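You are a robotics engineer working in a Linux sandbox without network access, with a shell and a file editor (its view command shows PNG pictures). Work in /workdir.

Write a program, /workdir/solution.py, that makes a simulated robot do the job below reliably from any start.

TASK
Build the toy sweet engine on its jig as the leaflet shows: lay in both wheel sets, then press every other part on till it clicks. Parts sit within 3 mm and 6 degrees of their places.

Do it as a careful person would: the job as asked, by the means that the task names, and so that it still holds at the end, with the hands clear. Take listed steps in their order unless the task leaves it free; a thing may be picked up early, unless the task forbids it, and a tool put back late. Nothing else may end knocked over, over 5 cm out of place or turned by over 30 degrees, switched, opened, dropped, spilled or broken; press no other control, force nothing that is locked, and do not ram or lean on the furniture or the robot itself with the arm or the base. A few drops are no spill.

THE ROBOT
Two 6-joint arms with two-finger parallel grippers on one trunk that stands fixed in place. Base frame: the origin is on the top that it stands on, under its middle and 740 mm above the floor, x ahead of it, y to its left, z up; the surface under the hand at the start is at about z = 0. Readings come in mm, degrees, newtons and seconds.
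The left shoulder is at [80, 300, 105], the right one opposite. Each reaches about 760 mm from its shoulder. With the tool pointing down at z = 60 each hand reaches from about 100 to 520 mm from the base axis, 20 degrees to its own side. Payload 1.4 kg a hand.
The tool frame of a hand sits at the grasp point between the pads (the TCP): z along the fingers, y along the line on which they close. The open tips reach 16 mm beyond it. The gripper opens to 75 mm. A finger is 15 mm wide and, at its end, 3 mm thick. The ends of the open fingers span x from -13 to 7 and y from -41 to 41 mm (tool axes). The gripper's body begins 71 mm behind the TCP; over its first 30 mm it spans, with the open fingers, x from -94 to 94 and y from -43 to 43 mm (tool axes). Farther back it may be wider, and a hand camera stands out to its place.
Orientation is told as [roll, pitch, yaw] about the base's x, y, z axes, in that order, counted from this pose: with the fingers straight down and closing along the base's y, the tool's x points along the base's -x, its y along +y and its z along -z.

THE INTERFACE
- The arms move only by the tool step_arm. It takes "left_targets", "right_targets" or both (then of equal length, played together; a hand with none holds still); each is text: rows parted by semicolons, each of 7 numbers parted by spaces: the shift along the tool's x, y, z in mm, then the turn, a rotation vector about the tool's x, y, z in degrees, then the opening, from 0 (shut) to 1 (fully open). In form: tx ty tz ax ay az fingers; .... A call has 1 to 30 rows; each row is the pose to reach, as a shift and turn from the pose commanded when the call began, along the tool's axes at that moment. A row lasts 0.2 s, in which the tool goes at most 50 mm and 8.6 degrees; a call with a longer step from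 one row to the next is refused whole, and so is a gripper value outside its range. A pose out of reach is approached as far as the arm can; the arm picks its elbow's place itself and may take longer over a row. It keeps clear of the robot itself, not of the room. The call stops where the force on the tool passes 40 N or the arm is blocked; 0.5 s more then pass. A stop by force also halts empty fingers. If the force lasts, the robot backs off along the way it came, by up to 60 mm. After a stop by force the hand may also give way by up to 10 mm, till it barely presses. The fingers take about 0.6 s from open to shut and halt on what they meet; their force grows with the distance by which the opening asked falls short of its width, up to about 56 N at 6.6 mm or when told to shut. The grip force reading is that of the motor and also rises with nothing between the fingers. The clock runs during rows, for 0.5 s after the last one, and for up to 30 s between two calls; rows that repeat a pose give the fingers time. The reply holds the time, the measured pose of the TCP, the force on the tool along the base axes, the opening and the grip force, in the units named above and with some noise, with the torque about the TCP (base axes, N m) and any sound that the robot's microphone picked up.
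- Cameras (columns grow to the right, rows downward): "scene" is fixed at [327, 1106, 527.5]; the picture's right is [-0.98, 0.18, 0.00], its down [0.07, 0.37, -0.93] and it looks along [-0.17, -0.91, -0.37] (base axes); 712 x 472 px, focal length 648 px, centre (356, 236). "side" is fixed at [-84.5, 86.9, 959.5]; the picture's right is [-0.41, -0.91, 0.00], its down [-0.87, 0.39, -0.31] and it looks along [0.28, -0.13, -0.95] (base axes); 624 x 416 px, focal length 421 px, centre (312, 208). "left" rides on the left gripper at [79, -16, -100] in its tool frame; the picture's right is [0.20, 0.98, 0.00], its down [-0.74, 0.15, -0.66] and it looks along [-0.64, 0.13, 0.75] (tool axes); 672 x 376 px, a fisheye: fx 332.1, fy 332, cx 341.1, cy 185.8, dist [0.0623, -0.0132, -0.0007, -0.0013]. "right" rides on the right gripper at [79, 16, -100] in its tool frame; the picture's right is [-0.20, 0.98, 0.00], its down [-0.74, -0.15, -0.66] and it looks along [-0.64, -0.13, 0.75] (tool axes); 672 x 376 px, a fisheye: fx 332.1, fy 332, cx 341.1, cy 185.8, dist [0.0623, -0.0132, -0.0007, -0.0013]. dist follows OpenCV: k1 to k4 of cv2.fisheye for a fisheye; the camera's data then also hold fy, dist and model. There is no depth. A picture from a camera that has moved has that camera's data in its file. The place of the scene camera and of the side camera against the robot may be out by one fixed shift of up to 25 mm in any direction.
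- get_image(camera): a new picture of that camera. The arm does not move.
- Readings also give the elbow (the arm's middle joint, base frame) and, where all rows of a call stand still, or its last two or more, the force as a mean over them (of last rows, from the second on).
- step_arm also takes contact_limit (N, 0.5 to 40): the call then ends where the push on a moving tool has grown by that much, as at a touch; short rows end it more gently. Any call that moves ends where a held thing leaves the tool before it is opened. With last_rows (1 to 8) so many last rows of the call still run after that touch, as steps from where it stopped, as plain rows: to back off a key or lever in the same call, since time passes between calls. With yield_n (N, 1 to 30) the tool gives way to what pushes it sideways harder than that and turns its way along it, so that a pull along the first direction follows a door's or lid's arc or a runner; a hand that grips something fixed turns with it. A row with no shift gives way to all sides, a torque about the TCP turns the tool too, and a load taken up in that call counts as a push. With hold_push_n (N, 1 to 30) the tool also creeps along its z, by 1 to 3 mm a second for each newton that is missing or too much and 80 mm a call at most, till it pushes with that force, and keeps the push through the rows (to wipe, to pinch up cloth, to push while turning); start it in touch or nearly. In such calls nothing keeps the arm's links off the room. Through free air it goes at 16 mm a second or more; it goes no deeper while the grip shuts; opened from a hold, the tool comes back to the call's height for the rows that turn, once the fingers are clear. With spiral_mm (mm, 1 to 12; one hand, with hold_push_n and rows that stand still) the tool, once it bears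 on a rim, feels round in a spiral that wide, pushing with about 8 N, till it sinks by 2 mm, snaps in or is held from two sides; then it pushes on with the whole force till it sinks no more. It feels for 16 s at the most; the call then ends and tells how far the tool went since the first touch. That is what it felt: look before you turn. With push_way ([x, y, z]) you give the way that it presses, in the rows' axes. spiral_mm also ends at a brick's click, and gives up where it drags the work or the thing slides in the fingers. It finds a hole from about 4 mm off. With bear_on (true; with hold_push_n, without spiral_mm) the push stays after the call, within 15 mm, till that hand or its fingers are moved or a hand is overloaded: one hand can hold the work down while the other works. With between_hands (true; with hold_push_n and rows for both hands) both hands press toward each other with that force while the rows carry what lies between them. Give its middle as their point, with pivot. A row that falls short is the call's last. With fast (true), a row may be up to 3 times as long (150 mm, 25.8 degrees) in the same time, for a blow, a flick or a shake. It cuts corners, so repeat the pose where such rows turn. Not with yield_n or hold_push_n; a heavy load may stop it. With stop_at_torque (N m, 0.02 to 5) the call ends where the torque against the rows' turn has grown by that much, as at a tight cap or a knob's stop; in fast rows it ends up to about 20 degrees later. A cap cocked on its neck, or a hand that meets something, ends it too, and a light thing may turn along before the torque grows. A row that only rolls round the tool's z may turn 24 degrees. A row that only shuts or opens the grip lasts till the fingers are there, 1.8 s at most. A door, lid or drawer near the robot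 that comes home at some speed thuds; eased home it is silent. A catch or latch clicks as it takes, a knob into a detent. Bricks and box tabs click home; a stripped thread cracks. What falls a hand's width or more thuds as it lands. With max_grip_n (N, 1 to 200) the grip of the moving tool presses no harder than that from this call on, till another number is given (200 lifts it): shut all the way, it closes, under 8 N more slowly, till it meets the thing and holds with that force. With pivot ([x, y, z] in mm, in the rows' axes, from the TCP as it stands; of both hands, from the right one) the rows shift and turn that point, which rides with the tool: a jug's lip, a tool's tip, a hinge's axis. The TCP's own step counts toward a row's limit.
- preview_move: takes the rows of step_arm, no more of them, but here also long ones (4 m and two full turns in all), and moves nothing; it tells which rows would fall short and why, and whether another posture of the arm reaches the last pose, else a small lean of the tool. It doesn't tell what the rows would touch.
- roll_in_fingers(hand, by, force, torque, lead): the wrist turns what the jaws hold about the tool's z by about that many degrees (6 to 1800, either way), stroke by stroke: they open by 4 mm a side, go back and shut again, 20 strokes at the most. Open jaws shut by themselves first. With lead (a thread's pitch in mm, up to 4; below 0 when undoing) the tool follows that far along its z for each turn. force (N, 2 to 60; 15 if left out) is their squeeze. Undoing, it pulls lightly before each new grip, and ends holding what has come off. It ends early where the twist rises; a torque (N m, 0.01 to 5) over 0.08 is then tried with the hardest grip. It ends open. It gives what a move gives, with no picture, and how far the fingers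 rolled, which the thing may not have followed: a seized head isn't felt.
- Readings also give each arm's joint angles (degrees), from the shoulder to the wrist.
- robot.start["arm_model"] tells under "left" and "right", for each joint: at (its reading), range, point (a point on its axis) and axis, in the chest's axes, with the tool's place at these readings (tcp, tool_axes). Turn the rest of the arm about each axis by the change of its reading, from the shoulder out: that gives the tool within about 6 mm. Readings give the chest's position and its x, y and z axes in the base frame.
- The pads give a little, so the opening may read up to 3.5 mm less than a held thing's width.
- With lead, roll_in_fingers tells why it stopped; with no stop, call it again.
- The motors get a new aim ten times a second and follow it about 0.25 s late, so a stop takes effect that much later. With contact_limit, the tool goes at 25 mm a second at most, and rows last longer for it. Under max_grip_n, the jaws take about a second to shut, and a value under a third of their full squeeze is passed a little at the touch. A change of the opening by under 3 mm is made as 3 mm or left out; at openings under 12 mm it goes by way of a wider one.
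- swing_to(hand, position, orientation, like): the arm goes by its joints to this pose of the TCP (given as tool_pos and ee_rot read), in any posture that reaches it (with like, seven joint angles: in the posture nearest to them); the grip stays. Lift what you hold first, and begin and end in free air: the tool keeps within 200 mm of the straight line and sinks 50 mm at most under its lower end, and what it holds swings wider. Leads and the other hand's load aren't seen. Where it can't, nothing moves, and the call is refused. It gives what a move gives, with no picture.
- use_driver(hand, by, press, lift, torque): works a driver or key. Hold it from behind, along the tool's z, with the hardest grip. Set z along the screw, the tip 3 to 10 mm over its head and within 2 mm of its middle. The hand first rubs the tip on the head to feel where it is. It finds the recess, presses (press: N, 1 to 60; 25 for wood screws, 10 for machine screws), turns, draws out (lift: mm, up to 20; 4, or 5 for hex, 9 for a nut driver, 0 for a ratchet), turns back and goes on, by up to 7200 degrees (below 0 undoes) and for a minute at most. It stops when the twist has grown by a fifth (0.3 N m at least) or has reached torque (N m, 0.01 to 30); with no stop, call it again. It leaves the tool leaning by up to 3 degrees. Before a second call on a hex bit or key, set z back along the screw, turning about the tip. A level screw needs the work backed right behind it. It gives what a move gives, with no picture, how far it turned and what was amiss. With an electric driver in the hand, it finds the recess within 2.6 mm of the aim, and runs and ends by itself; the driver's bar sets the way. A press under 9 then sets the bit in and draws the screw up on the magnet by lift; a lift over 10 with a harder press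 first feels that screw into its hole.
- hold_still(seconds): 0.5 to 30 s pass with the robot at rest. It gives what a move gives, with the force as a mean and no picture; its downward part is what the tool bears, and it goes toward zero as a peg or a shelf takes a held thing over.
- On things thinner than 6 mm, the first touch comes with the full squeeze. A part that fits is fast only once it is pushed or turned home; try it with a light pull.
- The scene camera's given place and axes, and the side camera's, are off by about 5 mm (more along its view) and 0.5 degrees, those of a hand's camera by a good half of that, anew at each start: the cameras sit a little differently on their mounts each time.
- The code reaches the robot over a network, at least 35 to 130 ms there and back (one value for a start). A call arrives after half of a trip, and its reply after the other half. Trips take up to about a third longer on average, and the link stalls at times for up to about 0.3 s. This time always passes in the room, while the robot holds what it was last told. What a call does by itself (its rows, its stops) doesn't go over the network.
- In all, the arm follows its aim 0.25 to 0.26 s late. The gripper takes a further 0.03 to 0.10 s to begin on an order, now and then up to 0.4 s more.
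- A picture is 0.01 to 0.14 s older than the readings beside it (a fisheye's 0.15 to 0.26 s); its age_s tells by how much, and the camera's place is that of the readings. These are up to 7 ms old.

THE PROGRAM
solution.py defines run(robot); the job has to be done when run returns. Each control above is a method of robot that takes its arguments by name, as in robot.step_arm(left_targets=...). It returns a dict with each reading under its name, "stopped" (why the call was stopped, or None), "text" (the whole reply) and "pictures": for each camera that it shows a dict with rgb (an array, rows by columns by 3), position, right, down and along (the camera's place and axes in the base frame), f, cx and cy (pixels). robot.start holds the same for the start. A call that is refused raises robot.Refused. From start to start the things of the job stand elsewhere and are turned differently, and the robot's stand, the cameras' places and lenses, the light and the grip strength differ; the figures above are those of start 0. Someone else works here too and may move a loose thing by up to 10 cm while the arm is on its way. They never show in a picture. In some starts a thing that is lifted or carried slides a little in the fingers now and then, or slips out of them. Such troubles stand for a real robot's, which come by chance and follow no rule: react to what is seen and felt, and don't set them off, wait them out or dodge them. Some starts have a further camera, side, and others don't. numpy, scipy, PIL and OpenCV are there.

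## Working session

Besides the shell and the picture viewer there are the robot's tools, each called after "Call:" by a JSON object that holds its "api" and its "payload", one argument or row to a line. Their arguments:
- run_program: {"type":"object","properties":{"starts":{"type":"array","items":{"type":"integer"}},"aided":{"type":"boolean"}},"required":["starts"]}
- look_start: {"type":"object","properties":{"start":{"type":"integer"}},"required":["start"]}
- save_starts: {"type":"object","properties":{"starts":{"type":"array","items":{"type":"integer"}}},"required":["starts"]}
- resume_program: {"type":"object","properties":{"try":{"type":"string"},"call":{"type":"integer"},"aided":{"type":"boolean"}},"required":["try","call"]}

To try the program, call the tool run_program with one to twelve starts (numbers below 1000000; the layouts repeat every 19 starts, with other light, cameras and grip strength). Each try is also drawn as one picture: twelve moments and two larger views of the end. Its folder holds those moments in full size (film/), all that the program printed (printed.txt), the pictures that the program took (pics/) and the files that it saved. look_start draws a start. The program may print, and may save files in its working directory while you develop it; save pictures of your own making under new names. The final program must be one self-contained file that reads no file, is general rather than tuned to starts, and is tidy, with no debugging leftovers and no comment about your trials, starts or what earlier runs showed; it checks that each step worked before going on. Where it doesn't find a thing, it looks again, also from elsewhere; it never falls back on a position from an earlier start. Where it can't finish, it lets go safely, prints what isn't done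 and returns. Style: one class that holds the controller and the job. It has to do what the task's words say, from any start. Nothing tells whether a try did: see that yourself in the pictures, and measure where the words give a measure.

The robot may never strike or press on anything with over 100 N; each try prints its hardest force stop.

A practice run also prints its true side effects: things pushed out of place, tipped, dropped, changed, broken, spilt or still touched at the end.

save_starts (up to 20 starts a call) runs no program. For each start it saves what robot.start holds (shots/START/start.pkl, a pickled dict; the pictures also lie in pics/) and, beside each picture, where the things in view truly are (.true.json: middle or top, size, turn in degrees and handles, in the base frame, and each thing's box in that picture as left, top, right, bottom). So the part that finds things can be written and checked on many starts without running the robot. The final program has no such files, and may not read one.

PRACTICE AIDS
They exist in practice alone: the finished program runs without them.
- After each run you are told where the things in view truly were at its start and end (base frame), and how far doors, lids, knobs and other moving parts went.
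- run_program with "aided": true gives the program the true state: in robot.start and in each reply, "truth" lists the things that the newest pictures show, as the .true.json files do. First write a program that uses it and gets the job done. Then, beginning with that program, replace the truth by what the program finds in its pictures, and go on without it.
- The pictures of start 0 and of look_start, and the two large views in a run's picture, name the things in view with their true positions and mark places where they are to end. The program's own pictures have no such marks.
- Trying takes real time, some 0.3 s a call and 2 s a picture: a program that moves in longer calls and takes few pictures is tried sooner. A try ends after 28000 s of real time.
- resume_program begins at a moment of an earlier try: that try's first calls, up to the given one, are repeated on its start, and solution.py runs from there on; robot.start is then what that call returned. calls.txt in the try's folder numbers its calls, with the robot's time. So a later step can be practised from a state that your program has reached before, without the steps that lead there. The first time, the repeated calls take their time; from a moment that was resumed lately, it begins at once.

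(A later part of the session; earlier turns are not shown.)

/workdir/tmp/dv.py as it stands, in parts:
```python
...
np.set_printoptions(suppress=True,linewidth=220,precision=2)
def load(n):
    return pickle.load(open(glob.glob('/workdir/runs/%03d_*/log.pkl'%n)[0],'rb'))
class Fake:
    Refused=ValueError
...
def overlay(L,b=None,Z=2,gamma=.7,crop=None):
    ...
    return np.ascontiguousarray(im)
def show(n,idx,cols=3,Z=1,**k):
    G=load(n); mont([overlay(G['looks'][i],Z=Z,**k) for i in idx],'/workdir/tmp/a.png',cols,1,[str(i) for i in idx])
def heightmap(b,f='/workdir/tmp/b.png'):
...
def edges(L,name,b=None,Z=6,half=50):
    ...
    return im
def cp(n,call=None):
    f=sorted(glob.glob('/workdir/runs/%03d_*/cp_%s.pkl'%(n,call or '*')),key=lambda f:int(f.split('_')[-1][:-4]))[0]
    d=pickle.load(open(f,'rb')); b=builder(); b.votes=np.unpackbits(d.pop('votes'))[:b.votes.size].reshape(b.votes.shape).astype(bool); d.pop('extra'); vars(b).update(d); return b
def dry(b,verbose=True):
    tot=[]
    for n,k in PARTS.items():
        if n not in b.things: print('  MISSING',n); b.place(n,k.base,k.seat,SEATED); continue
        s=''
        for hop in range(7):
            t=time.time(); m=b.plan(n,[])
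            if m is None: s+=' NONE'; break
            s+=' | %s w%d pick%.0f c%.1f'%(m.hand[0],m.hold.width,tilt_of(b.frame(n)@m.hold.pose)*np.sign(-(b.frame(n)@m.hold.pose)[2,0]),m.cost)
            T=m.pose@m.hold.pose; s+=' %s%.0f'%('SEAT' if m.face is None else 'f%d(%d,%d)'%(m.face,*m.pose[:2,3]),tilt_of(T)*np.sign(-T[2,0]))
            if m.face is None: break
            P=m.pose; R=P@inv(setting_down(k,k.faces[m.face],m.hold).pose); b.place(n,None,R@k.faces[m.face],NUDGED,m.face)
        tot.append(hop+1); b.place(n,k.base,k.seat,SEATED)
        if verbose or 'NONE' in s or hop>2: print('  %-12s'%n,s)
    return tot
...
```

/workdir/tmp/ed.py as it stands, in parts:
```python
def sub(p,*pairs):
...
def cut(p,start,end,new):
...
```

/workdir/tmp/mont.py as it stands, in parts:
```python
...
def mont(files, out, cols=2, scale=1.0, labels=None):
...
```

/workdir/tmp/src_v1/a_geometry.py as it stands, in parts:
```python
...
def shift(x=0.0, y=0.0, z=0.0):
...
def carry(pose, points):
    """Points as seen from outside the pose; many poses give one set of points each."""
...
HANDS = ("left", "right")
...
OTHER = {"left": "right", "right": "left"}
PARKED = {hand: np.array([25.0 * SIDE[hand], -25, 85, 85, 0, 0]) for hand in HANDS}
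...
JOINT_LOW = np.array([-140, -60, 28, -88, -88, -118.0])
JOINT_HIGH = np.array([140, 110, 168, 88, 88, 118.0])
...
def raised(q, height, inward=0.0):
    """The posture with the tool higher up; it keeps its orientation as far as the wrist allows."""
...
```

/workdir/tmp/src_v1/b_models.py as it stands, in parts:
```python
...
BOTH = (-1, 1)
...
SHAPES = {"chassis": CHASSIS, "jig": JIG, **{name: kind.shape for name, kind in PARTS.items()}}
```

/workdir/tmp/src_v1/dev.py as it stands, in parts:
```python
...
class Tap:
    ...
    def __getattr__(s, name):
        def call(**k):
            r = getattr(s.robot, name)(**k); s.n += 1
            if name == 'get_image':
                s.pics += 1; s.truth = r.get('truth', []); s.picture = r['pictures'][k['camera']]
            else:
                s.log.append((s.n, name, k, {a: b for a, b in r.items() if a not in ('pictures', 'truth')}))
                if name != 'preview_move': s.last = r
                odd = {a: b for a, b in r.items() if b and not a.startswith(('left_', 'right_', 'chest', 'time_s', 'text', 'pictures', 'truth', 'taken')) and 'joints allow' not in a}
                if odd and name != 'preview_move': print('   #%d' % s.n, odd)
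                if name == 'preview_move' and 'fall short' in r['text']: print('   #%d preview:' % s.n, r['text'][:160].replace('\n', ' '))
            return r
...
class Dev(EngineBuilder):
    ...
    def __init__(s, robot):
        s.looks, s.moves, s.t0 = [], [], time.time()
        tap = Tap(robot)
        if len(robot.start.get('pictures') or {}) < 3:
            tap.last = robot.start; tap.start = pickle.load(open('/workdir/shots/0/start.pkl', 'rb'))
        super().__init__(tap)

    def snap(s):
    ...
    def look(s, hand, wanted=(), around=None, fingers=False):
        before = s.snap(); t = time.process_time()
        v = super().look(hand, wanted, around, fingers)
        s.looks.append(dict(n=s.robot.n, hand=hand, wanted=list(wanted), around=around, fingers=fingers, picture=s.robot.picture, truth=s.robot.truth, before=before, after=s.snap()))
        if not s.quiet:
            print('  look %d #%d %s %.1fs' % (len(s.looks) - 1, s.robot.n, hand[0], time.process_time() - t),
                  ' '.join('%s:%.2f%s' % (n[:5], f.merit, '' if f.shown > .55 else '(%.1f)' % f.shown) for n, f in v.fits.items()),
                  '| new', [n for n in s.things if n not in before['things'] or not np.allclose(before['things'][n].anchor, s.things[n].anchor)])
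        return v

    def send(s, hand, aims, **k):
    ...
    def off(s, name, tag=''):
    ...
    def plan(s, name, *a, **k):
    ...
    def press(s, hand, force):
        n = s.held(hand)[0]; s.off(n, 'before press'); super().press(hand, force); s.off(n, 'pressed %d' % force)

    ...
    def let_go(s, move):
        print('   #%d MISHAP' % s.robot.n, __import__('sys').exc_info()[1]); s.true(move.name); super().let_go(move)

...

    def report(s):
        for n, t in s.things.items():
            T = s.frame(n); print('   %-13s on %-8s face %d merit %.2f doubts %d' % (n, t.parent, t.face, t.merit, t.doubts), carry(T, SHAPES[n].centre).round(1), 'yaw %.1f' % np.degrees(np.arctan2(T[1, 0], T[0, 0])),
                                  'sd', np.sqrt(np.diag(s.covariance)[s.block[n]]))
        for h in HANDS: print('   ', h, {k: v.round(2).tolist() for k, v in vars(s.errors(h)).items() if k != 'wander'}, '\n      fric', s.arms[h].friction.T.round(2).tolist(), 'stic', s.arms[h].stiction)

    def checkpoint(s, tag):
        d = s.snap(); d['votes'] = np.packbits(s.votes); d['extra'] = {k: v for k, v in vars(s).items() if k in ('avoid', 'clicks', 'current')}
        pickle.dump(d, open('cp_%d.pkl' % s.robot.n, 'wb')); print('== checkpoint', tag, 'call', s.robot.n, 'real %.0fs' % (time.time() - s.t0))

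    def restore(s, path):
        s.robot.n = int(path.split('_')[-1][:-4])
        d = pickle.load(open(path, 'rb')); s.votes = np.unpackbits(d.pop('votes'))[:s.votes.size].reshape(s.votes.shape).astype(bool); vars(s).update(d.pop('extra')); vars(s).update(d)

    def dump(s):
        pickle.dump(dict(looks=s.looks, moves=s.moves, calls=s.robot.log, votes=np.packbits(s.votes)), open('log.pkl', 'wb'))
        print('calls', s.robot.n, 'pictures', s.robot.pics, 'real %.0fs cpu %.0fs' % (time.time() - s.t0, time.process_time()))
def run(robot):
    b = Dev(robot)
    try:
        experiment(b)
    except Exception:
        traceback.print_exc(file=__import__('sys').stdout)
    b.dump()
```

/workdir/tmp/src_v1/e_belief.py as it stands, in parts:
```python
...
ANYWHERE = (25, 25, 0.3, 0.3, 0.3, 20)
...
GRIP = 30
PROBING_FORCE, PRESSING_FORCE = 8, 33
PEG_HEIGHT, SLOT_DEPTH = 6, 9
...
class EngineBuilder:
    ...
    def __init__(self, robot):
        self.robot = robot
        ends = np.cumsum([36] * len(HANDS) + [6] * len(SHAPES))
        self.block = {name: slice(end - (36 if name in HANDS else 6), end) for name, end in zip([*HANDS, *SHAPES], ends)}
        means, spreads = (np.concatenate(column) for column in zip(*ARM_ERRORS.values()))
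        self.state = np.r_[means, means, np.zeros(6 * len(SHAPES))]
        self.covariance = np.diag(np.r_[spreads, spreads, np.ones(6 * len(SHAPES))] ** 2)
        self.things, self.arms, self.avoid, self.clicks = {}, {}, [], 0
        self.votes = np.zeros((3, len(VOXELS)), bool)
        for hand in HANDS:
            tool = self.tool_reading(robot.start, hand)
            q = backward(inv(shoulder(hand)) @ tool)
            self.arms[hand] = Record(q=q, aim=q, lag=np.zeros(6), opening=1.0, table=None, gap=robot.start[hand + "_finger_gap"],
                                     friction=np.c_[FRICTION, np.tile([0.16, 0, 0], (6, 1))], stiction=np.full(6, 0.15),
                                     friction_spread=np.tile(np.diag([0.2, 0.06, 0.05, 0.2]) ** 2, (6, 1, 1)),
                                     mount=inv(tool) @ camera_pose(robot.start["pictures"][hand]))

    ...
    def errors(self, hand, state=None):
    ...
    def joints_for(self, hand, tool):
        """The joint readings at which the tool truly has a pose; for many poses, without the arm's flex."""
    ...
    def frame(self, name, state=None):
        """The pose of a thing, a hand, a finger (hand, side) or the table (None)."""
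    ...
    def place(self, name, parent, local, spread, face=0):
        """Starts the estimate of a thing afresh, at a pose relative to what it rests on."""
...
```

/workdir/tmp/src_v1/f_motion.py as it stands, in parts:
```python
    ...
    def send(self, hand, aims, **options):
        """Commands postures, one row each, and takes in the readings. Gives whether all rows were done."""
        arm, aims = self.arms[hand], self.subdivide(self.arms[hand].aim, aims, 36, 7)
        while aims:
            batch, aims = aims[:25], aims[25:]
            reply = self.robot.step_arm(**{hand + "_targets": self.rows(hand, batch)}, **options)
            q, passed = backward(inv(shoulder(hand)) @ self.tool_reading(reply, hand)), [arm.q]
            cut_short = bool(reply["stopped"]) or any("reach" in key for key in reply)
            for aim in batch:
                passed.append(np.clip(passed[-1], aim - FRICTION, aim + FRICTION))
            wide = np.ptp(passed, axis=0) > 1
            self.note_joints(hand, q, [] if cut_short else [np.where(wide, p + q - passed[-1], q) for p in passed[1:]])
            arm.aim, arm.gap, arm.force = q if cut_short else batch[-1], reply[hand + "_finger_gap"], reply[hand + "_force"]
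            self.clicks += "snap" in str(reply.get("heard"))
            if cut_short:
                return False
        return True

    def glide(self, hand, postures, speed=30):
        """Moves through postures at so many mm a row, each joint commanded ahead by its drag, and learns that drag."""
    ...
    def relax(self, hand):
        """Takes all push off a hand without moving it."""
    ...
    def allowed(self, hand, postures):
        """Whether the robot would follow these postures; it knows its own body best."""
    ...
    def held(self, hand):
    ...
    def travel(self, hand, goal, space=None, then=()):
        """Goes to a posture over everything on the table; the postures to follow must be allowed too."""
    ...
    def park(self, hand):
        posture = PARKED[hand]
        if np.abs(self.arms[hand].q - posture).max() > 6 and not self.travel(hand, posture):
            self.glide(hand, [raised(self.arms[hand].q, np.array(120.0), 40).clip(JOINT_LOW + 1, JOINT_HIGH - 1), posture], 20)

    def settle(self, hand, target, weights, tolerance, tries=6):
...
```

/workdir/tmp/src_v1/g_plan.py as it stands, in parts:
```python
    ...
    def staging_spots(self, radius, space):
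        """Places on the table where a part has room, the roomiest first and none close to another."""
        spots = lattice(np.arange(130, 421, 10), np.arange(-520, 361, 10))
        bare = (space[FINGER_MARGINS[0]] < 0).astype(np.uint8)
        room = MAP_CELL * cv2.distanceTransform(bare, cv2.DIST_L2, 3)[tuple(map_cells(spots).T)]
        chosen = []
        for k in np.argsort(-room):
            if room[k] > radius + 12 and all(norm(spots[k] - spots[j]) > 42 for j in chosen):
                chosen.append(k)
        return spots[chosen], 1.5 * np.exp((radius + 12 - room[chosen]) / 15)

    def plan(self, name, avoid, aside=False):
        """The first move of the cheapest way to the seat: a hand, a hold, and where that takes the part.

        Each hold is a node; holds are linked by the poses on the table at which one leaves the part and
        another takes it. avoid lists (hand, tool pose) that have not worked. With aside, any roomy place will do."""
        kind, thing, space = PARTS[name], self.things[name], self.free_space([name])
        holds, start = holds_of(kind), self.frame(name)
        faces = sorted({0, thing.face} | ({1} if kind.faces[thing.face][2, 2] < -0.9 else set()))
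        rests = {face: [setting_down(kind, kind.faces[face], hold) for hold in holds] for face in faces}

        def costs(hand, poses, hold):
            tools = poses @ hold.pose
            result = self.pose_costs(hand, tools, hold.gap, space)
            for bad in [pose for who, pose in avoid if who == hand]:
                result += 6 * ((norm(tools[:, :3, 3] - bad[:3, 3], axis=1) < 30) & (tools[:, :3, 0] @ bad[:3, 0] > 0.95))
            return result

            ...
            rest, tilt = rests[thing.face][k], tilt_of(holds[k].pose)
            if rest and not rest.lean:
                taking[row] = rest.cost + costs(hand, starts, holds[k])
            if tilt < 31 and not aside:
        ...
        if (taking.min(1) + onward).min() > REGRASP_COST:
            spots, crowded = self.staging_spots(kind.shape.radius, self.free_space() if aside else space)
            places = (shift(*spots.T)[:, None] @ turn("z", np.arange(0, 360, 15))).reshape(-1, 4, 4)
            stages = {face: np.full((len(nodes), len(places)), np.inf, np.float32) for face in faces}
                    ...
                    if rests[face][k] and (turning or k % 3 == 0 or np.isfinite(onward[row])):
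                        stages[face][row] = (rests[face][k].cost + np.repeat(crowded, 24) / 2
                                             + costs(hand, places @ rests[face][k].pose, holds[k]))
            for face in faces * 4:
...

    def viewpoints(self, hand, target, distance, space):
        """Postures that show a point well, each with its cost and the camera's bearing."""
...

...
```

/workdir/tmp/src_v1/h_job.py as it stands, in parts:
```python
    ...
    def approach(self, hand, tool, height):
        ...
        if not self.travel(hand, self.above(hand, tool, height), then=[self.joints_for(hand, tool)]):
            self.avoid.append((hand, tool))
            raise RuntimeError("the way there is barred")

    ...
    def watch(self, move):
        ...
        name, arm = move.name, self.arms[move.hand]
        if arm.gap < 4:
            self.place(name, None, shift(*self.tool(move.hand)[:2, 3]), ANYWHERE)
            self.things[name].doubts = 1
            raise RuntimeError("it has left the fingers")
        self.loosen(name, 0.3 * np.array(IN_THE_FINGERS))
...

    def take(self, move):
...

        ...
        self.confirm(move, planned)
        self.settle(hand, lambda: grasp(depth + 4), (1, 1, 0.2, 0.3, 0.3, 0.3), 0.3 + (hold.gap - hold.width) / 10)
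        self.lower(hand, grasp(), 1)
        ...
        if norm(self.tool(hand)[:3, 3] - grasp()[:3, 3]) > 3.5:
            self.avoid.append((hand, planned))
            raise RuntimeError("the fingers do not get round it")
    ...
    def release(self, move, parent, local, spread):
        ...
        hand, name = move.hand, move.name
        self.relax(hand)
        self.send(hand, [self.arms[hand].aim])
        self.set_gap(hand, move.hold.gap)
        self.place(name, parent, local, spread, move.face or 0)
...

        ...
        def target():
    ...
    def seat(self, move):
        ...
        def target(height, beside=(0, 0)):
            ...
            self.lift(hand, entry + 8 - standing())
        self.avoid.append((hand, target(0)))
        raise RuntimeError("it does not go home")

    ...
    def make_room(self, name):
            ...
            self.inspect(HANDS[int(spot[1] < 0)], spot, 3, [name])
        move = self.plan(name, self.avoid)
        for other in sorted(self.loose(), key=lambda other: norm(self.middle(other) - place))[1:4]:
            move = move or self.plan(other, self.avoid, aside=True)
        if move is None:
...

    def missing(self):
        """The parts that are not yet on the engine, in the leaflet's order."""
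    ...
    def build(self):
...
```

```bash
cd /workdir
cat > tmp/p.py <<'EOF'
from ed import *
sub('f_motion.py','''        posture = PARKED[hand]
        if np.abs(self.arms[hand].q - posture).max() > 6 and not self.travel(hand, posture):
            self.glide(hand, [raised(self.arms[hand].q, np.array(120.0), 40).clip(JOINT_LOW + 1, JOINT_HIGH - 1), posture], 20)
''','''        """Folds an arm away. It is left commanded to where it is, as a stop of the other arm would leave it."""
        arm = self.arms[hand]
        if np.abs(arm.q - PARKED[hand]).max() > 6 and not self.travel(hand, PARKED[hand]):
            self.glide(hand, [raised(arm.q, np.array(120.0), 40).clip(JOINT_LOW + 1, JOINT_HIGH - 1), PARKED[hand]], 20)
        if np.abs(arm.aim - arm.q).max() > 0.25:
            self.send(hand, [arm.q])
''')
sub('e_belief.py','PROBING_FORCE, PRESSING_FORCE = 8, 33','PROBING_FORCE, PRESSING_FORCE = 8, 35')
sub('g_plan.py','avoid lists (hand, tool pose) that have not worked. With aside','With aside','def plan(self, name, avoid, aside=False):','def plan(self, name, aside=False):',
'''            for bad in [pose for who, pose in avoid if who == hand]:
                result += 6 * ((norm(tools[:, :3, 3] - bad[:3, 3], axis=1) < 30) & (tools[:, :3, 0] @ bad[:3, 0] > 0.95))
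''','''            for bad, penalty in self.arms[hand].avoid:
                result += penalty * ((norm(tools[:, :3, 3] - bad[:3, 3], axis=1) < 30) & (tools[:, :3, 0] @ bad[:3, 0] > 0.97))
''','''np.repeat(crowded, 24) / 2
''','''np.repeat(crowded, 24)
''','''            places = (shift(*spots.T)''','''            crowded += norm(spots - start[:2, 3], axis=1) / 1000
            places = (shift(*spots.T)''','1.5 * np.exp((radius + 12','0.75 * np.exp((radius + 12')
sub('e_belief.py','self.things, self.arms, self.avoid, self.clicks = {}, {}, [], 0','self.things, self.arms, self.clicks = {}, {}, 0','(6, 1, 1)),','(6, 1, 1)), avoid=[],')
s=open('/workdir/src/h_job.py').read()
s=s.replace('self.avoid.append((hand, tool))','self.arms[hand].avoid.append((tool, 50))').replace('self.avoid.append((hand, planned))','arm.avoid.append((planned, 3))').replace('self.avoid.append((hand, target(0)))','self.arms[hand].avoid.append((target(0), 6))')
s=s.replace('self.plan(name, self.avoid)','self.choose(name)').replace('self.plan(other, self.avoid, aside=True)','self.choose(other, aside=True)')
open('/workdir/src/h_job.py','w').write(s)
sub('g_plan.py','''    def viewpoints(self''','''    def choose(self, name, aside=False):
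        """The best move that the robot's check against its own body lets pass."""
        for _ in range(25):
            move = self.plan(name, aside)
            if move is None or move.cost > 50:
                break
            self.park(OTHER[move.hand])
            for tool in (self.frame(name) @ move.hold.pose, move.pose @ move.hold.pose):
                q = self.joints_for(move.hand, tool)
                if not self.allowed(move.hand, [PARKED[move.hand] * (0, 1, 1, 1, 1, 1), raised(q, np.array(60.0)), q]):
                    self.arms[move.hand].avoid.append((tool, 50))
                    break
            else:
                return move
        return None

    def viewpoints(self''')
sub('h_job.py','''        if arm.gap < 4:
            self.place(name, None, shift(*self.tool(move.hand)[:2, 3]), ANYWHERE)
            self.things[name].doubts = 1
            raise''','''        if arm.gap < 4:
            raise''','''        self.relax(hand)
        if self.tool(hand)[2, 3] < 70''','''        if self.held(hand) and arm.gap < 4:
            self.place(move.name, None, shift(*self.tool(hand)[:2, 3]), ANYWHERE)
            self.things[move.name].doubts = 1
        self.relax(hand)
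        if self.tool(hand)[2, 3] < 70''',
'''            self.arms[hand].avoid.append((tool, 50))
''','''            if self.held(hand) and self.arms[hand].gap < 4:
                raise RuntimeError("it has left the fingers")
            self.arms[hand].avoid.append((tool, 20))
''',
'0.3 + (hold.gap - hold.width) / 10)','(hold.gap - hold.width) / 5)',
'''        self.send(hand, [self.arms[hand].aim])
''','')
sub('dev.py',"s.looks.append(dict(n=s.robot.n, hand=hand, wanted=list(wanted), around=around, fingers=fingers, picture=s.robot.picture, truth=s.robot.truth, before=before, after=s.snap()))",
"""after = s.snap(); del after['covariance']; w, V = np.linalg.eigh(before['covariance']); before['covariance'] = np.linalg.qr((V * np.sqrt(w.clip(0))).T)[1].astype(np.float32)[np.triu_indices(len(w))]
        s.looks.append(dict(n=s.robot.n, hand=hand, wanted=list(wanted), around=around, fingers=fingers, picture={k: x for k, x in s.robot.picture.items() if k != 'rgb'}, truth=s.robot.truth, before=before, after=after))""",
"('avoid', 'clicks', 'current')","('clicks', 'current')","'truth', 'taken'))","'truth', 'taken', 'stopped in'))",
"n = s.held(hand)[0]; s.off(n, 'before press'); super()","n = s.held(hand)[0]; super()",
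"""    b.dump()""","""    b.dump(); print('NOTES', b.notes)""",
"s.looks, s.moves, s.t0 = [], [], time.time()","s.looks, s.moves, s.t0, s.notes = [], [], time.time(), []",
"""        print('   #%d MISHAP' % s.robot.n, __import__('sys').exc_info()[1]); s.true""","""        s.notes.append('#%d %s: %s' % (s.robot.n, move.name, __import__('sys').exc_info()[1])); print('   MISHAP', s.notes[-1]); s.true""")
cut('dev.py','    def report(s):','    def checkpoint','''    def report(s):
        for n, t in s.things.items():
            T = s.frame(n); print('   %-13s on %-8s face %d merit %.2f doubts %d' % (n, t.parent, t.face, t.merit, t.doubts), carry(T, SHAPES[n].centre).round(1), 'yaw %.1f' % np.degrees(np.arctan2(T[1, 0], T[0, 0])))
        for h in HANDS: print('   ', h, {k: v.round(2).tolist() for k, v in vars(s.errors(h)).items() if k != 'wander'}, '\\n      fric', s.arms[h].friction.T.round(2).tolist(), 'stic', s.arms[h].stiction)

    def begin(s):
        super().begin(); s.report()

    def find(s, name):
        s.notes.append('#%d find %s' % (s.robot.n, name)); print('   FIND', name); super().find(name)

    def make_room(s, name):
        s.notes.append('#%d room %s' % (s.robot.n, name)); print('   ROOM', name); return super().make_room(name)

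''')
EOF
python3 tmp/p.py; python3 - <<'EOF'
s=open('/workdir/tmp/dv.py').read()
s=s.replace('''def load(n):
    return pickle.load(open(glob.glob('/workdir/runs/%03d_*/log.pkl'%n)[0],'rb'))
''','''class Pic(dict):
    def __missing__(s,k):
        if k=='rgb': return cv2.imread(s['file'])[:,:,::-1].copy()
        raise KeyError(k)
def folder(n,start='*'): return glob.glob('/workdir/runs/%03d_start%s'%(n,start))[0]
def load(n,start='*'):
    d=folder(n,start); G=pickle.load(open(d+'/log.pkl','rb'))
    for L in G['looks']:
        if 'rgb' not in L['picture']:
            L['picture']=Pic(L['picture'],file=d+'/pics/%03d_%s.png'%(L['n'],L['hand'])); k=len(L['before']['state']); R=np.zeros((k,k)); R[np.triu_indices(k)]=L['before']['covariance']
            L['before']['covariance']=L['after']['covariance']=R.T@R
    G['at']={L['n']:L for L in G['looks']}
    return G
''').replace('''def show(n,idx,cols=3,Z=1,**k):
    G=load(n); mont([overlay(G['looks'][i],Z=Z,**k) for i in idx]''','''def show(n,start,idx,cols=3,Z=1,**k):
    G=load(n,start); mont([overlay(G['at'][i],Z=Z,**k) for i in idx]''').replace("def cp(n,call=None):","def cp(n,start='*',call=None):").replace("'/workdir/runs/%03d_*/cp_%s.pkl'%(n,call or '*')","folder(n,start)+'/cp_%s.pkl'%(call or '*')").replace("b.plan(n,[])","b.plan(n)")
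open('/workdir/tmp/dv.py','w').write(s)
EOF
cat > tmp/full.py <<'EOF'


def experiment(b):
    b.build(); b.report(); print(' ' * 2400); print(b.missing())
EOF
./mk.sh tmp/full.py; rm runs/014_start9/log.pkl
```

```text
(no output)
```

Call:
{"api": "run_program", "payload": {
  "starts": [0,3,11,4],
  "aided": true
}}

```text
start 0: the program ran to its end; ended at 868 s after 602 calls; force stops 0; side effects: none; picture: runs/015_start0/film.png
truly, at the start (base frame, mm): wheel set middle [170.0, 264.0, 14.0], turned -50.0 degrees; wheel set middle [294.0, 253.0, 14.0], turned -99.0 degrees; engine deck middle [365.0, -13.0, 8.0], turned -77.0 degrees; sweet-filled boiler middle [365.0, 306.0, 15.0], turned -95.0 degrees; engine cab middle [215.0, -221.0, 16.0], turned 148.0 degrees; cab roof middle [368.0, -257.0, 7.0], turned 53.0 degrees; coal bunker middle [182.0, -45.0, 11.0], turned -162.0 degrees; engine chimney middle [109.0, 126.0, 9.0], turned -109.0 degrees; steam dome middle [175.0, 195.0, 8.0], turned -46.0 degrees; hopper lid middle [356.0, 415.0, 15.0], turned -78.0 degrees; straw magazine middle [223.0, 346.0, 32.0], turned 12.0 degrees; spill pan middle [217.0, 422.0, 9.0], turned 12.0 degrees; filling nozzle middle [320.0, 525.0, 20.0], turned -78.0 degrees; filling nozzle middle [275.0, 516.0, 20.0], turned -78.0 degrees; filling nozzle middle [230.0, 506.0, 20.0], turned -78.0 degrees; engine chassis middle [234.0, 80.0, 24.0], turned -78.0 degrees
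truly, at the end (base frame, mm): wheel set middle [170.0, 264.0, 14.0], turned -50.0 degrees; wheel set middle [275.0, -120.0, 14.0], turned -166.0 degrees; engine deck middle [365.0, -13.0, 8.0], turned -77.0 degrees; sweet-filled boiler middle [408.0, 270.0, 15.0], turned -45.0 degrees; engine cab middle [215.0, -221.0, 16.0], turned 148.0 degrees; cab roof middle [368.0, -257.0, 7.0], turned 53.0 degrees; coal bunker middle [182.0, -45.0, 11.0], turned -162.0 degrees; engine chimney middle [139.0, 24.0, 9.0], turned -12.0 degrees; steam dome middle [288.0, 261.0, 7.0], turned -76.0 degrees; straw magazine middle [223.0, 346.0, 32.0], turned 12.0 degrees; spill pan middle [217.0, 422.0, 9.0], turned 12.0 degrees; filling nozzle middle [185.0, 496.0, 20.0], turned -78.0 degrees; filling nozzle middle [230.0, 506.0, 20.0], turned -78.0 degrees; filling nozzle middle [140.0, 487.0, 20.0], turned -78.0 degrees; filling nozzle middle [275.0, 516.0, 20.0], turned -78.0 degrees; nozzle drying block middle [230.0, 506.0, 12.0], turned 12.0 degrees
                                                                                                                                                                                                                                                                                                                                                                                                                                                                                                                                                                                                                                                                                                                                                                                                                                                                                                                                                                                                                                                                                                                                                                                                                                                                                                                                                                                           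                                                                                                                                                                                                                                                                                                                                                                                                                                                                                                                                                                               
['front wheels', 'rear wheels', 'deck', 'boiler', 'cab', 'bunker', 'roof', 'chimney', 'dome']
calls 602 pictures 167 real 645s cpu 88s
NOTES ['#74 room front wheels', '#107 dome: it is not where it was', '#109 room front wheels', '#146 dome: it is not where it was', '#148 room front wheels', '#182 dome: it is not where it was', '#184 room front wheels', '#220 dome: it is not where it was', '#222 room front wheels', '#272 room front wheels', '#320 room front wheels', '#366 room front wheels', '#416 room front wheels', '#461 room front wheels', '#507 room front wheels', '#553 room front wheels']

start 3: the program ran to its end; ended at 1421 s after 997 calls; force stops 0; side effects: none; picture: runs/015_start3/film.png
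truly, at the start (base frame, mm): wheel set middle [134.0, 138.0, 14.0], turned -122.0 degrees; wheel set middle [253.0, 185.0, 14.0], turned -113.0 degrees; engine deck middle [360.0, -50.0, 8.0], turned 64.0 degrees; sweet-filled boiler middle [321.0, -327.0, 15.0], turned 11.0 degrees; engine cab middle [269.0, -139.0, 16.0], turned 114.0 degrees; cab roof middle [182.0, -191.0, 7.0], turned 62.0 degrees; coal bunker middle [99.0, 37.0, 11.0], turned 167.0 degrees; engine chimney middle [215.0, -326.0, 9.0], turned 21.0 degrees; steam dome middle [388.0, 169.0, 8.0], turned -13.0 degrees; hopper lid middle [414.0, 336.0, 15.0], turned -87.0 degrees; straw magazine middle [272.0, 287.0, 32.0], turned 3.0 degrees; spill pan middle [278.0, 363.0, 9.0], turned 3.0 degrees; filling nozzle middle [394.0, 450.0, 20.0], turned -87.0 degrees; filling nozzle middle [349.0, 447.0, 20.0], turned -87.0 degrees; filling nozzle middle [303.0, 444.0, 20.0], turned -87.0 degrees; nozzle drying block middle [303.0, 444.0, 12.0], turned 3.0 degrees
truly, at the end (base frame, mm): wheel set middle [241.0, 55.0, 21.0], turned -85.0 degrees; wheel set middle [245.0, -25.0, 21.0], turned -86.0 degrees; engine deck middle [244.0, 15.0, 36.0], turned -86.0 degrees; sweet-filled boiler middle [242.0, 46.0, 60.0], turned -86.0 degrees; engine cab middle [245.0, -10.0, 63.0], turned -86.0 degrees; cab roof middle [319.0, -351.0, 7.0], turned 164.0 degrees; coal bunker middle [99.0, 37.0, 11.0], turned 167.0 degrees; engine chimney middle [215.0, -326.0, 9.0], turned 21.0 degrees; steam dome middle [346.0, 188.0, 7.0], turned 105.0 degrees; filling nozzle middle [211.0, 439.0, 20.0], turned -87.0 degrees; filling nozzle middle [257.0, 442.0, 20.0], turned -87.0 degrees; filling nozzle middle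 [303.0, 444.0, 20.0], turned -87.0 degrees; straw magazine middle [272.0, 287.0, 32.0], turned 3.0 degrees; spill pan middle [278.0, 363.0, 9.0], turned 3.0 degrees; nozzle drying block middle [303.0, 444.0, 12.0], turned 3.0 degrees; filling nozzle middle [349.0, 447.0, 20.0], turned -87.0 degrees
                                                                                                                                                                                                                                                                                                                                                                                                                                                                                                                                                                                                                                                                                                                                                                                                                                                                                                                                                                                                                                                                                                                                                                                                                                                                                                                                                                                                                                                                                                                                                                                                                                                                                                                                                                                                                                                                                                                                              
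['bunker', 'roof', 'chimney', 'dome']
calls 997 pictures 283 real 1141s cpu 168s
NOTES ['#86 front wheels: it is not where it was', '#88 find front wheels', '#101 front wheels: it is not where it was', '#103 find front wheels', '#115 front wheels: it is not where it was', '#117 find front wheels', '#444 room bunker', '#496 room bunker', '#551 room bunker', '#595 room bunker', '#622 dome: it lies otherwise than planned', '#624 room bunker', '#672 room bunker', '#722 room bunker', '#769 room bunker', '#815 room bunker', '#862 room bunker', '#914 room bunker', '#944 dome: it lies otherwise than planned', '#946 room bunker']

start 11: the program ran to its end; ended at 1844 s after 1566 calls; force stops 0; side effects: none; picture: runs/015_start11/film.png
truly, at the start (base frame, mm): wheel set middle [157.0, 149.0, 14.0], turned -123.0 degrees; wheel set middle [295.0, 178.0, 14.0], turned -80.0 degrees; engine deck middle [271.0, -169.0, 8.0], turned -4.0 degrees; sweet-filled boiler middle [22.0, -123.0, 15.0], turned 141.0 degrees; engine cab middle [104.0, 35.0, 16.0], turned 74.0 degrees; cab roof middle [333.0, -258.0, 7.0], turned 121.0 degrees; coal bunker middle [257.0, -229.0, 11.0], turned -50.0 degrees; engine chimney middle [237.0, -336.0, 9.0], turned 121.0 degrees; steam dome middle [137.0, -91.0, 8.0], turned 72.0 degrees; spill pan middle [369.0, 312.0, 9.0], turned -10.0 degrees; straw magazine middle [347.0, 240.0, 32.0], turned -10.0 degrees; filling nozzle middle [412.0, 386.0, 20.0], turned -100.0 degrees; filling nozzle middle [367.0, 394.0, 20.0], turned -100.0 degrees; nozzle drying block middle [412.0, 386.0, 12.0], turned -10.0 degrees; hopper lid middle [497.0, 255.0, 15.0], turned -100.0 degrees; filling nozzle middle [503.0, 371.0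, 20.0], turned -100.0 degrees
truly, at the end (base frame, mm): wheel set middle [264.0, 22.0, 21.0], turned -100.0 degrees; wheel set middle [250.0, -58.0, 21.0], turned -99.0 degrees; engine deck middle [257.0, -18.0, 36.0], turned -101.0 degrees; sweet-filled boiler middle [263.0, 12.0, 60.0], turned -101.0 degrees; engine cab middle [252.0, -43.0, 63.0], turned 79.0 degrees; cab roof middle [252.0, -43.0, 90.0], turned -100.0 degrees; coal bunker middle [247.0, -73.0, 51.0], turned -101.0 degrees; engine chimney middle [267.0, 33.0, 90.0], turned -31.0 degrees; steam dome middle [260.0, 1.0, 86.0], turned -114.0 degrees; spill pan middle [369.0, 312.0, 9.0], turned -10.0 degrees; straw magazine middle [347.0, 240.0, 32.0], turned -10.0 degrees; nozzle drying block middle [412.0, 386.0, 12.0], turned -10.0 degrees; hopper lid middle [497.0, 255.0, 15.0], turned -100.0 degrees; powder stirrer middle [528.0, 539.0, 12.0], turned -100.0 degrees
                                                                                                                                                                                                                                                                                                                                                                                                                                                                                                                                                                                                                                                                                                                                                                                                                                                                                                                                                                                                                                                                                                                                                                                                                                                                                                                                                                                                                                                                                              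                                                                                                                                                                                                                                                                                                                                                                                                                              
[]
calls 1566 pictures 380 real 1770s cpu 166s
NOTES ['#175 deck: the fingers do not get round it', '#220 deck: the fingers do not get round it', '#413 deck: it does not go home', '#718 bunker: the fingers do not get round it', '#736 bunker: the fingers do not get round it', '#995 bunker: it does not go home', '#1021 bunker: the fingers do not get round it', '#1044 bunker: the fingers do not get round it', '#1061 bunker: the fingers do not get round it', '#1078 bunker: the fingers do not get round it', '#1215 roof: the fingers do not get round it', '#1362 dome: it lies otherwise than planned', '#1409 dome: it lies otherwise than planned']

start 4: the program ran to its end; ended at 293 s after 252 calls; force stops 0; side effects: none; picture: runs/015_start4/film.png
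truly, at the start (base frame, mm): wheel set middle [110.0, -101.0, 14.0], turned -119.0 degrees; wheel set middle [275.0, 2.0, 14.0], turned -129.0 degrees; engine deck middle [248.0, -500.0, 8.0], turned 166.0 degrees; sweet-filled boiler middle [170.0, -347.0, 15.0], turned 23.0 degrees; engine cab middle [330.0, -224.0, 16.0], turned -173.0 degrees; cab roof middle [68.0, -487.0, 7.0], turned 89.0 degrees; coal bunker middle [238.0, -406.0, 11.0], turned -96.0 degrees; engine chimney middle [327.0, -357.0, 9.0], turned -131.0 degrees; steam dome middle [291.0, -320.0, 8.0], turned -86.0 degrees; filling nozzle middle [381.0, 204.0, 20.0], turned -100.0 degrees; filling nozzle middle [426.0, 197.0, 20.0], turned -100.0 degrees; filling nozzle middle [335.0, 212.0, 20.0], turned -100.0 degrees; nozzle drying block middle [381.0, 204.0, 12.0], turned -10.0 degrees; filling nozzle middle [471.0, 189.0, 20.0], turned -100.0 degrees; powder stirrer middle [495.0, 357.0, 12.0], turned -100.0 degrees; filling nozzle middle [290.0, 219.0, 20.0], turned -100.0 degrees
truly, at the end (base frame, mm): wheel set middle [110.0, -101.0, 14.0], turned -119.0 degrees; wheel set middle [275.0, 2.0, 14.0], turned -129.0 degrees; engine deck middle [248.0, -500.0, 8.0], turned 166.0 degrees; sweet-filled boiler middle [170.0, -347.0, 15.0], turned 23.0 degrees; engine cab middle [330.0, -224.0, 16.0], turned -173.0 degrees; cab roof middle [68.0, -487.0, 7.0], turned 89.0 degrees; coal bunker middle [238.0, -406.0, 11.0], turned -96.0 degrees; engine chimney middle [327.0, -357.0, 9.0], turned -131.0 degrees; steam dome middle [291.0, -320.0, 8.0], turned -86.0 degrees; filling nozzle middle [290.0, 219.0, 20.0], turned -100.0 degrees; filling nozzle middle [335.0, 212.0, 20.0],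 turned -100.0 degrees; engine chassis middle [227.0, -194.0, 24.0], turned -100.0 degrees; filling nozzle middle [381.0, 204.0, 20.0], turned -100.0 degrees; nozzle drying block middle [381.0, 204.0, 12.0], turned -10.0 degrees; leaflet middle [528.0, -313.0, 133.0], turned -104.0 degrees; filling nozzle middle [426.0, 197.0, 20.0], turned -100.0 degrees
                                                                                                                                                                                                                                                                                                                                                                                                                                                                                                                                                                                                                                                                                                                                                                                                                                                                                                                                                                                                                                                                                                                                                                                                                                                                                                                                                                                                                                                                                                                                                                                              
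['front wheels', 'rear wheels', 'deck', 'boiler', 'cab', 'bunker', 'roof', 'chimney', 'dome']
calls 252 pictures 69 real 231s cpu 39s
NOTES ['#93 front wheels: it is not where it was', '#95 find front wheels', '#107 front wheels: it is not where it was', '#109 find front wheels', '#121 front wheels: it is not where it was', '#123 find front wheels', '#135 front wheels: it is not where it was', '#137 find front wheels', '#149 front wheels: it is not where it was', '#151 find front wheels', '#163 front wheels: it is not where it was', '#165 find front wheels', '#177 front wheels: it is not where it was', '#179 find front wheels', '#191 front wheels: it is not where it was', '#193 find front wheels', '#205 front wheels: it is not where it was', '#207 find front wheels', '#219 front wheels: it is not where it was', '#221 find front wheels', '#233 front wheels: it is not where it was', '#235 find front wheels', '#247 front wheels: it is not where it was']
```

```bash
cd /workdir && sed -n '/checkpoint advance/,$p' runs/015_start4/printed.txt | head -14 | cut -c1-200; cat > tmp/t.py <<'EOF'
from dv import *
G=load(15,4); H=load(15,3)
a=[n for n in G['at'] if n<=93][-3:]; c=[n for n in H['at'] if n<=115][-3:]
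mont([edges(G['at'][n],'front wheels') for n in a]+[edges(H['at'][n],'front wheels') for n in c],'tmp/a.png',3)
G=load(15,11)
for c in G['calls']:
    if c[1]=='step_arm' and ('commanded' in c[3]['text'] or 'reach' in c[3]['text']): print(c[0],[l for l in c[3]['text'].split('\n') if 'commanded' in l or 'reach' in l])
EOF
python3 tmp/t.py; grep -v "^  look\|checkpoint\|TRUE" runs/015_start11/printed.txt | sed -n '/PLAN front/,/#220/p' | cut -c1-170
```

```text
== checkpoint advance front wheels call 79 real 99s
  PLAN front wheels face 0 0.1s ('right', 'w', 49, 'tilt 0', 'pick tilt 0', 'to face', None, array([ 232., -162.,   22.]), 'cost 0.3')
  look 22 #88 r 0.4s jig:0.54 chass:0.87 front:0.49 cab:0.80 rear :0.00(0.0) | new []
  look 23 #90 r 0.3s jig:0.53 chass:0.81 front:0.44 cab:0.83 rear :0.00(0.0) | new []
   settle [-0.35 -3.53 -0.14 -0.38  0.17 -0.1 ] -> [-0.43 -0.71 -0.68  0.19 -0.01  0.08] in 1
  look 24 #93 r 0.2s jig:0.51(0.5) chass:0.75 front:0.38 cab:0.81(0.5) rear :0.00(0.0) | new []
   MISHAP #93 front wheels: it is not where it was
      TRUE wheel set [110.0, -101.0, 14.0] -119.0 11
      TRUE wheel set [275.0, 2.0, 14.0] -129.0 11
front wheels: it is not where it was
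== checkpoint advance front wheels call 95 real 115s
   FIND front wheels
  look 25 #98 r 0.3s jig:0.63 chass:0.90 cab:0.80 dome:0.66 rear :0.30(0.1) | new ['front wheels']
  PLAN front wheels face 0 0.1s ('right', 'w', 49, 'tilt 0', 'pick tilt 0', 'to face', None, array([ 232., -162.,   22.]), 'cost 0.3')
  PLAN front wheels face 0 0.1s ('left', 'w', 49, 'tilt 0', 'pick tilt 0', 'to face', None, array([263.,  25.,  22.]), 'cost 0.3')
   #79 {'stops so far': 1}
   #82 {'stops so far': 1}
   #84 {'stops so far': 1}
   #86 {'stops so far': 1}
   #88 {'stops so far': 1}
   #90 {'stops so far': 1}
   settle [ 0.87  0.71 -1.47  0.14  0.05  0.33] -> [ 0.2   0.3   0.04 -0.33 -0.16  0.78] in 1
   #91 {'stops so far': 1}
   #93 {'stops so far': 1}
   #94 in hand [ 0.46  0.03  0.28  0.31 -0.1  -0.35] gap 48.0 27.7
   #96 {'stops so far': 1}
   #97 {'stops so far': 1}
   #99 {'stops so far': 1}
   #100 SLIDE front wheels
   #101 {'stops so far': 1}
   #103 {'stops so far': 1}
   #104 {'stops so far': 1}
   settle [ 1.68 -0.4  -0.77 -0.87 -0.5   0.24] -> [ 0.71  0.94 -0.53 -0.49 -0.14 -0.82] in 2
   #106 {'stops so far': 1}
   settle [ 0.24  1.11 -0.45 -0.4  -0.02 -0.98] -> [ 0.26 -0.09 -0.5  -0.74 -0.21 -0.17] in 1
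   #107 front wheels READY off [ 1.23  0.56 14.21  0.34 -0.1   0.15] F [0.0, 0.1, -0.4] gap 48.0 aim-q [ 0.09 -0.26 -0.21  0.07 -0.16  0.21]
   #108 {'stops so far': 1}
   #108 front wheels pressed 2 off [-1.08 -1.21  2.06 -1.05  1.57  0.26] F [-1.6, 2.7, 2.2] gap 48.0 aim-q [ 0.04  1.34 -0.2   0.   -0.14  0.14]
   #110 {'stops so far': 1}
   #111 {'stops so far': 1}
   #113 {'stops so far': 1}
   #115 {'stops so far': 1}
   settle [ 1.38 -1.47  1.57 -0.94 -0.47  0.03] -> [-0.18  0.13 -0.03 -0.36 -0.05  0.36] in 1
   #116 front wheels READY off [ 1.05  0.71 10.87  0.21 -0.09 -0.52] F [0.5, -0.2, -1.3] gap 48.0 aim-q [ 0.12 -0.3  -0.2   0.16  0.02  0.07]
   #117 {'stops so far': 1}
   #118 {'stops so far': 1}
   #118 front wheels pressed 2 off [-0.01 -0.23  0.2  -0.85  1.1  -0.45] F [1.1, -1.6, 5.1] gap 48.0 aim-q [ 0.02  1.5   0.74 -1.01 -0.16  0.09]
   #120 {'stops so far': 1}
   #121 {'stops so far': 1}
   #122 {'stops so far': 1}
   #123 front wheels SEATED off [ 0.07 -0.13  0.01 -0.03 -0.   -0.09]
  PLAN rear wheels face 0 0.1s ('left', 'w', 49, 'tilt 5', 'pick tilt 5', 'to face', None, array([251., -54.,  22.]), 'cost 1.8')
   #124 {'stops so far': 1}
   #127 {'stops so far': 1}
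   #129 {'stops so far': 1}
   #131 {'stops so far': 1}
   #133 {'stops so far': 1}
   #135 {'stops so far': 1}
   settle [-0.58  0.16 -2.05  0.22  0.42 -0.02] -> [-0.25 -0.28 -0.13 -0.04  0.07 -0.09] in 1
   #136 {'stops so far': 1}
   #138 {'stops so far': 1}
   #139 in hand [0.19 0.09 0.28 0.27 0.03 0.22] gap 48.0 27.8
   #141 {'stops so far': 1}
   #142 {'stops so far': 1}
   #144 {'stops so far': 1}
   #145 SLIDE rear wheels
   #146 {'stops so far': 1}
   #148 {'stops so far': 1}
   settle [ 0.25  3.24 -1.74  0.35  0.21  0.23] -> [ 0.6   0.02 -0.79 -0.48 -0.16  0.02] in 1
   #149 rear wheels READY off [ 1.02  0.26 14.81  0.26 -0.2  -0.03] F [-0.1, 0.2, 0.1] gap 48.0 aim-q [ 0.1  -0.19 -0.1  -0.24 -0.17  0.01]
   #150 {'stops so far': 1}
   #151 {'stops so far': 1}
   #151 rear wheels pressed 2 off [ 0.58 -0.12 -0.48 -0.66  1.07  0.04] F [-1.0, 0.8, 3.7] gap 48.0 aim-q [ 0.12  1.53  0.57 -0.51 -0.18  0.1 ]
   #153 {'stops so far': 1}
   #154 {'stops so far': 1}
   #155 {'stops so far': 1}
   #156 rear wheels SEATED off [-0.27  0.49 -0.06 -0.04 -0.   -0.48]
  PLAN deck face 0 0.1s ('right', 'w', 34, 'tilt 0', 'pick tilt 0', 'to face', 0, array([ 380., -450.,    0.]), 'cost 5.3')
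   #158 {'stops so far': 1}
   #159 {'stops so far': 1}
   #160 {'stops so far': 1}
   #164 {'stops so far': 1}
   #166 {'stops so far': 1}
   #168 {'stops so far': 1}
   #170 {'stops so far': 1}
   #171 {'stops so far': 1}
   #172 {'stops so far': 1}
   #173 {'stops so far': 1}
   #174 {'stops so far': 1}
   #175 {'stops so far': 1}
   settle [ 0.6   2.28  0.75  0.75 -0.7  -0.05] -> [-2.67  2.41  1.11 -0.58 -0.65  0.28] in 6
   MISHAP #175 deck: the fingers do not get round it
   #176 {'stops so far': 1}
   #177 {'stops so far': 1}
deck: the fingers do not get round it
  PLAN deck face 0 0.1s ('right', 'w', 34, 'tilt 0', 'pick tilt 0', 'to face', 0, array([ 380., -450.,    0.]), 'cost 8.3')
   #181 {'stops so far': 1}
   #183 {'stops so far': 1}
   #185 {'stops so far': 1}
   #187 {'stops so far': 1}
   #188 {'stops so far': 1}
   settle [-0.7   2.21  1.03  0.41 -0.3  -0.2 ] -> [ 0.15  0.72  0.36 -1.44 -1.33  0.65] in 2
   #189 {'stops so far': 1}
   #191 {'stops so far': 1}
   #192 in hand [-0.26  0.35 -0.27  1.48 -1.44 -0.52] gap 33.2 28.6
   #194 {'stops so far': 1}
   #197 {'stops so far': 1}
   #198 {'stops so far': 1}
   settle [-3.83  2.15 -0.48  0.45 -0.68 -0.23] -> [-4.19  0.56  0.01  0.04  0.19 -0.15] in 1
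   #199 {'stops so far': 1}
   #200 {'stops so far': 1}
   #201 {'stops so far': 1}
   #202 {'stops so far': 1}
   #203 put True face 0 [ 384.9  -451.11    7.32]
  PLAN deck face 0 0.1s ('right', 'w', 34, 'tilt 0', 'pick tilt 0', 'to face', None, array([257., -14.,  28.]), 'cost 0.4')
   #207 {'stops so far': 1}
   #208 {'stops so far': 1}
   #210 {'stops so far': 1}
   #212 {'stops so far': 1}
   settle [-6.11  4.97 -4.17  1.48  0.7  -0.03] -> [-2.47 -0.87 -0.04  0.34 -1.2  -0.57] in 1
   #213 {'stops so far': 1}
   #215 {'stops so far': 1}
   #216 {'stops so far': 1}
   #217 {'stops so far': 1}
   #218 {'stops so far': 1}
   #219 {'stops so far': 1}
   #220 {'stops so far': 1}[ WARN:0@0.650] global loadsave.cpp:275 findDecoder imread_('/workdir/runs/015_start4/pics/088_right.png'): can't open/read file: check file path/integrity
Traceback (most recent call last):
  File "/workdir/tmp/t.py", line 4, in <module>
    mont([edges(G['at'][n],'front wheels') for n in a]+[edges(H['at'][n],'front wheels') for n in c],'tmp/a.png',3)
          ~~~~~^^^^^^^^^^^^^^^^^^^^^^^^^^^
  File "/workdir/tmp/dv.py", line 48, in edges
    b=b or builder(L['after']); V=prepare(L['picture'],None); V.hand=L['hand']
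                                  ~~~~~~~^^^^^^^^^^^^^^^^^^^
  File "/workdir/core.py", line 383, in prepare
    rgb = picture["rgb"].astype(np.float32)
          ~~~~~~~^^^^^^^
  File "/workdir/tmp/dv.py", line 9, in __missing__
    if k=='rgb': return cv2.imread(s['file'])[:,:,::-1].copy()
                        ~~~~~~~~~~~~~~~~~~~~~^^^^^^^^^^
TypeError: 'NoneType' object is not subscriptable
```

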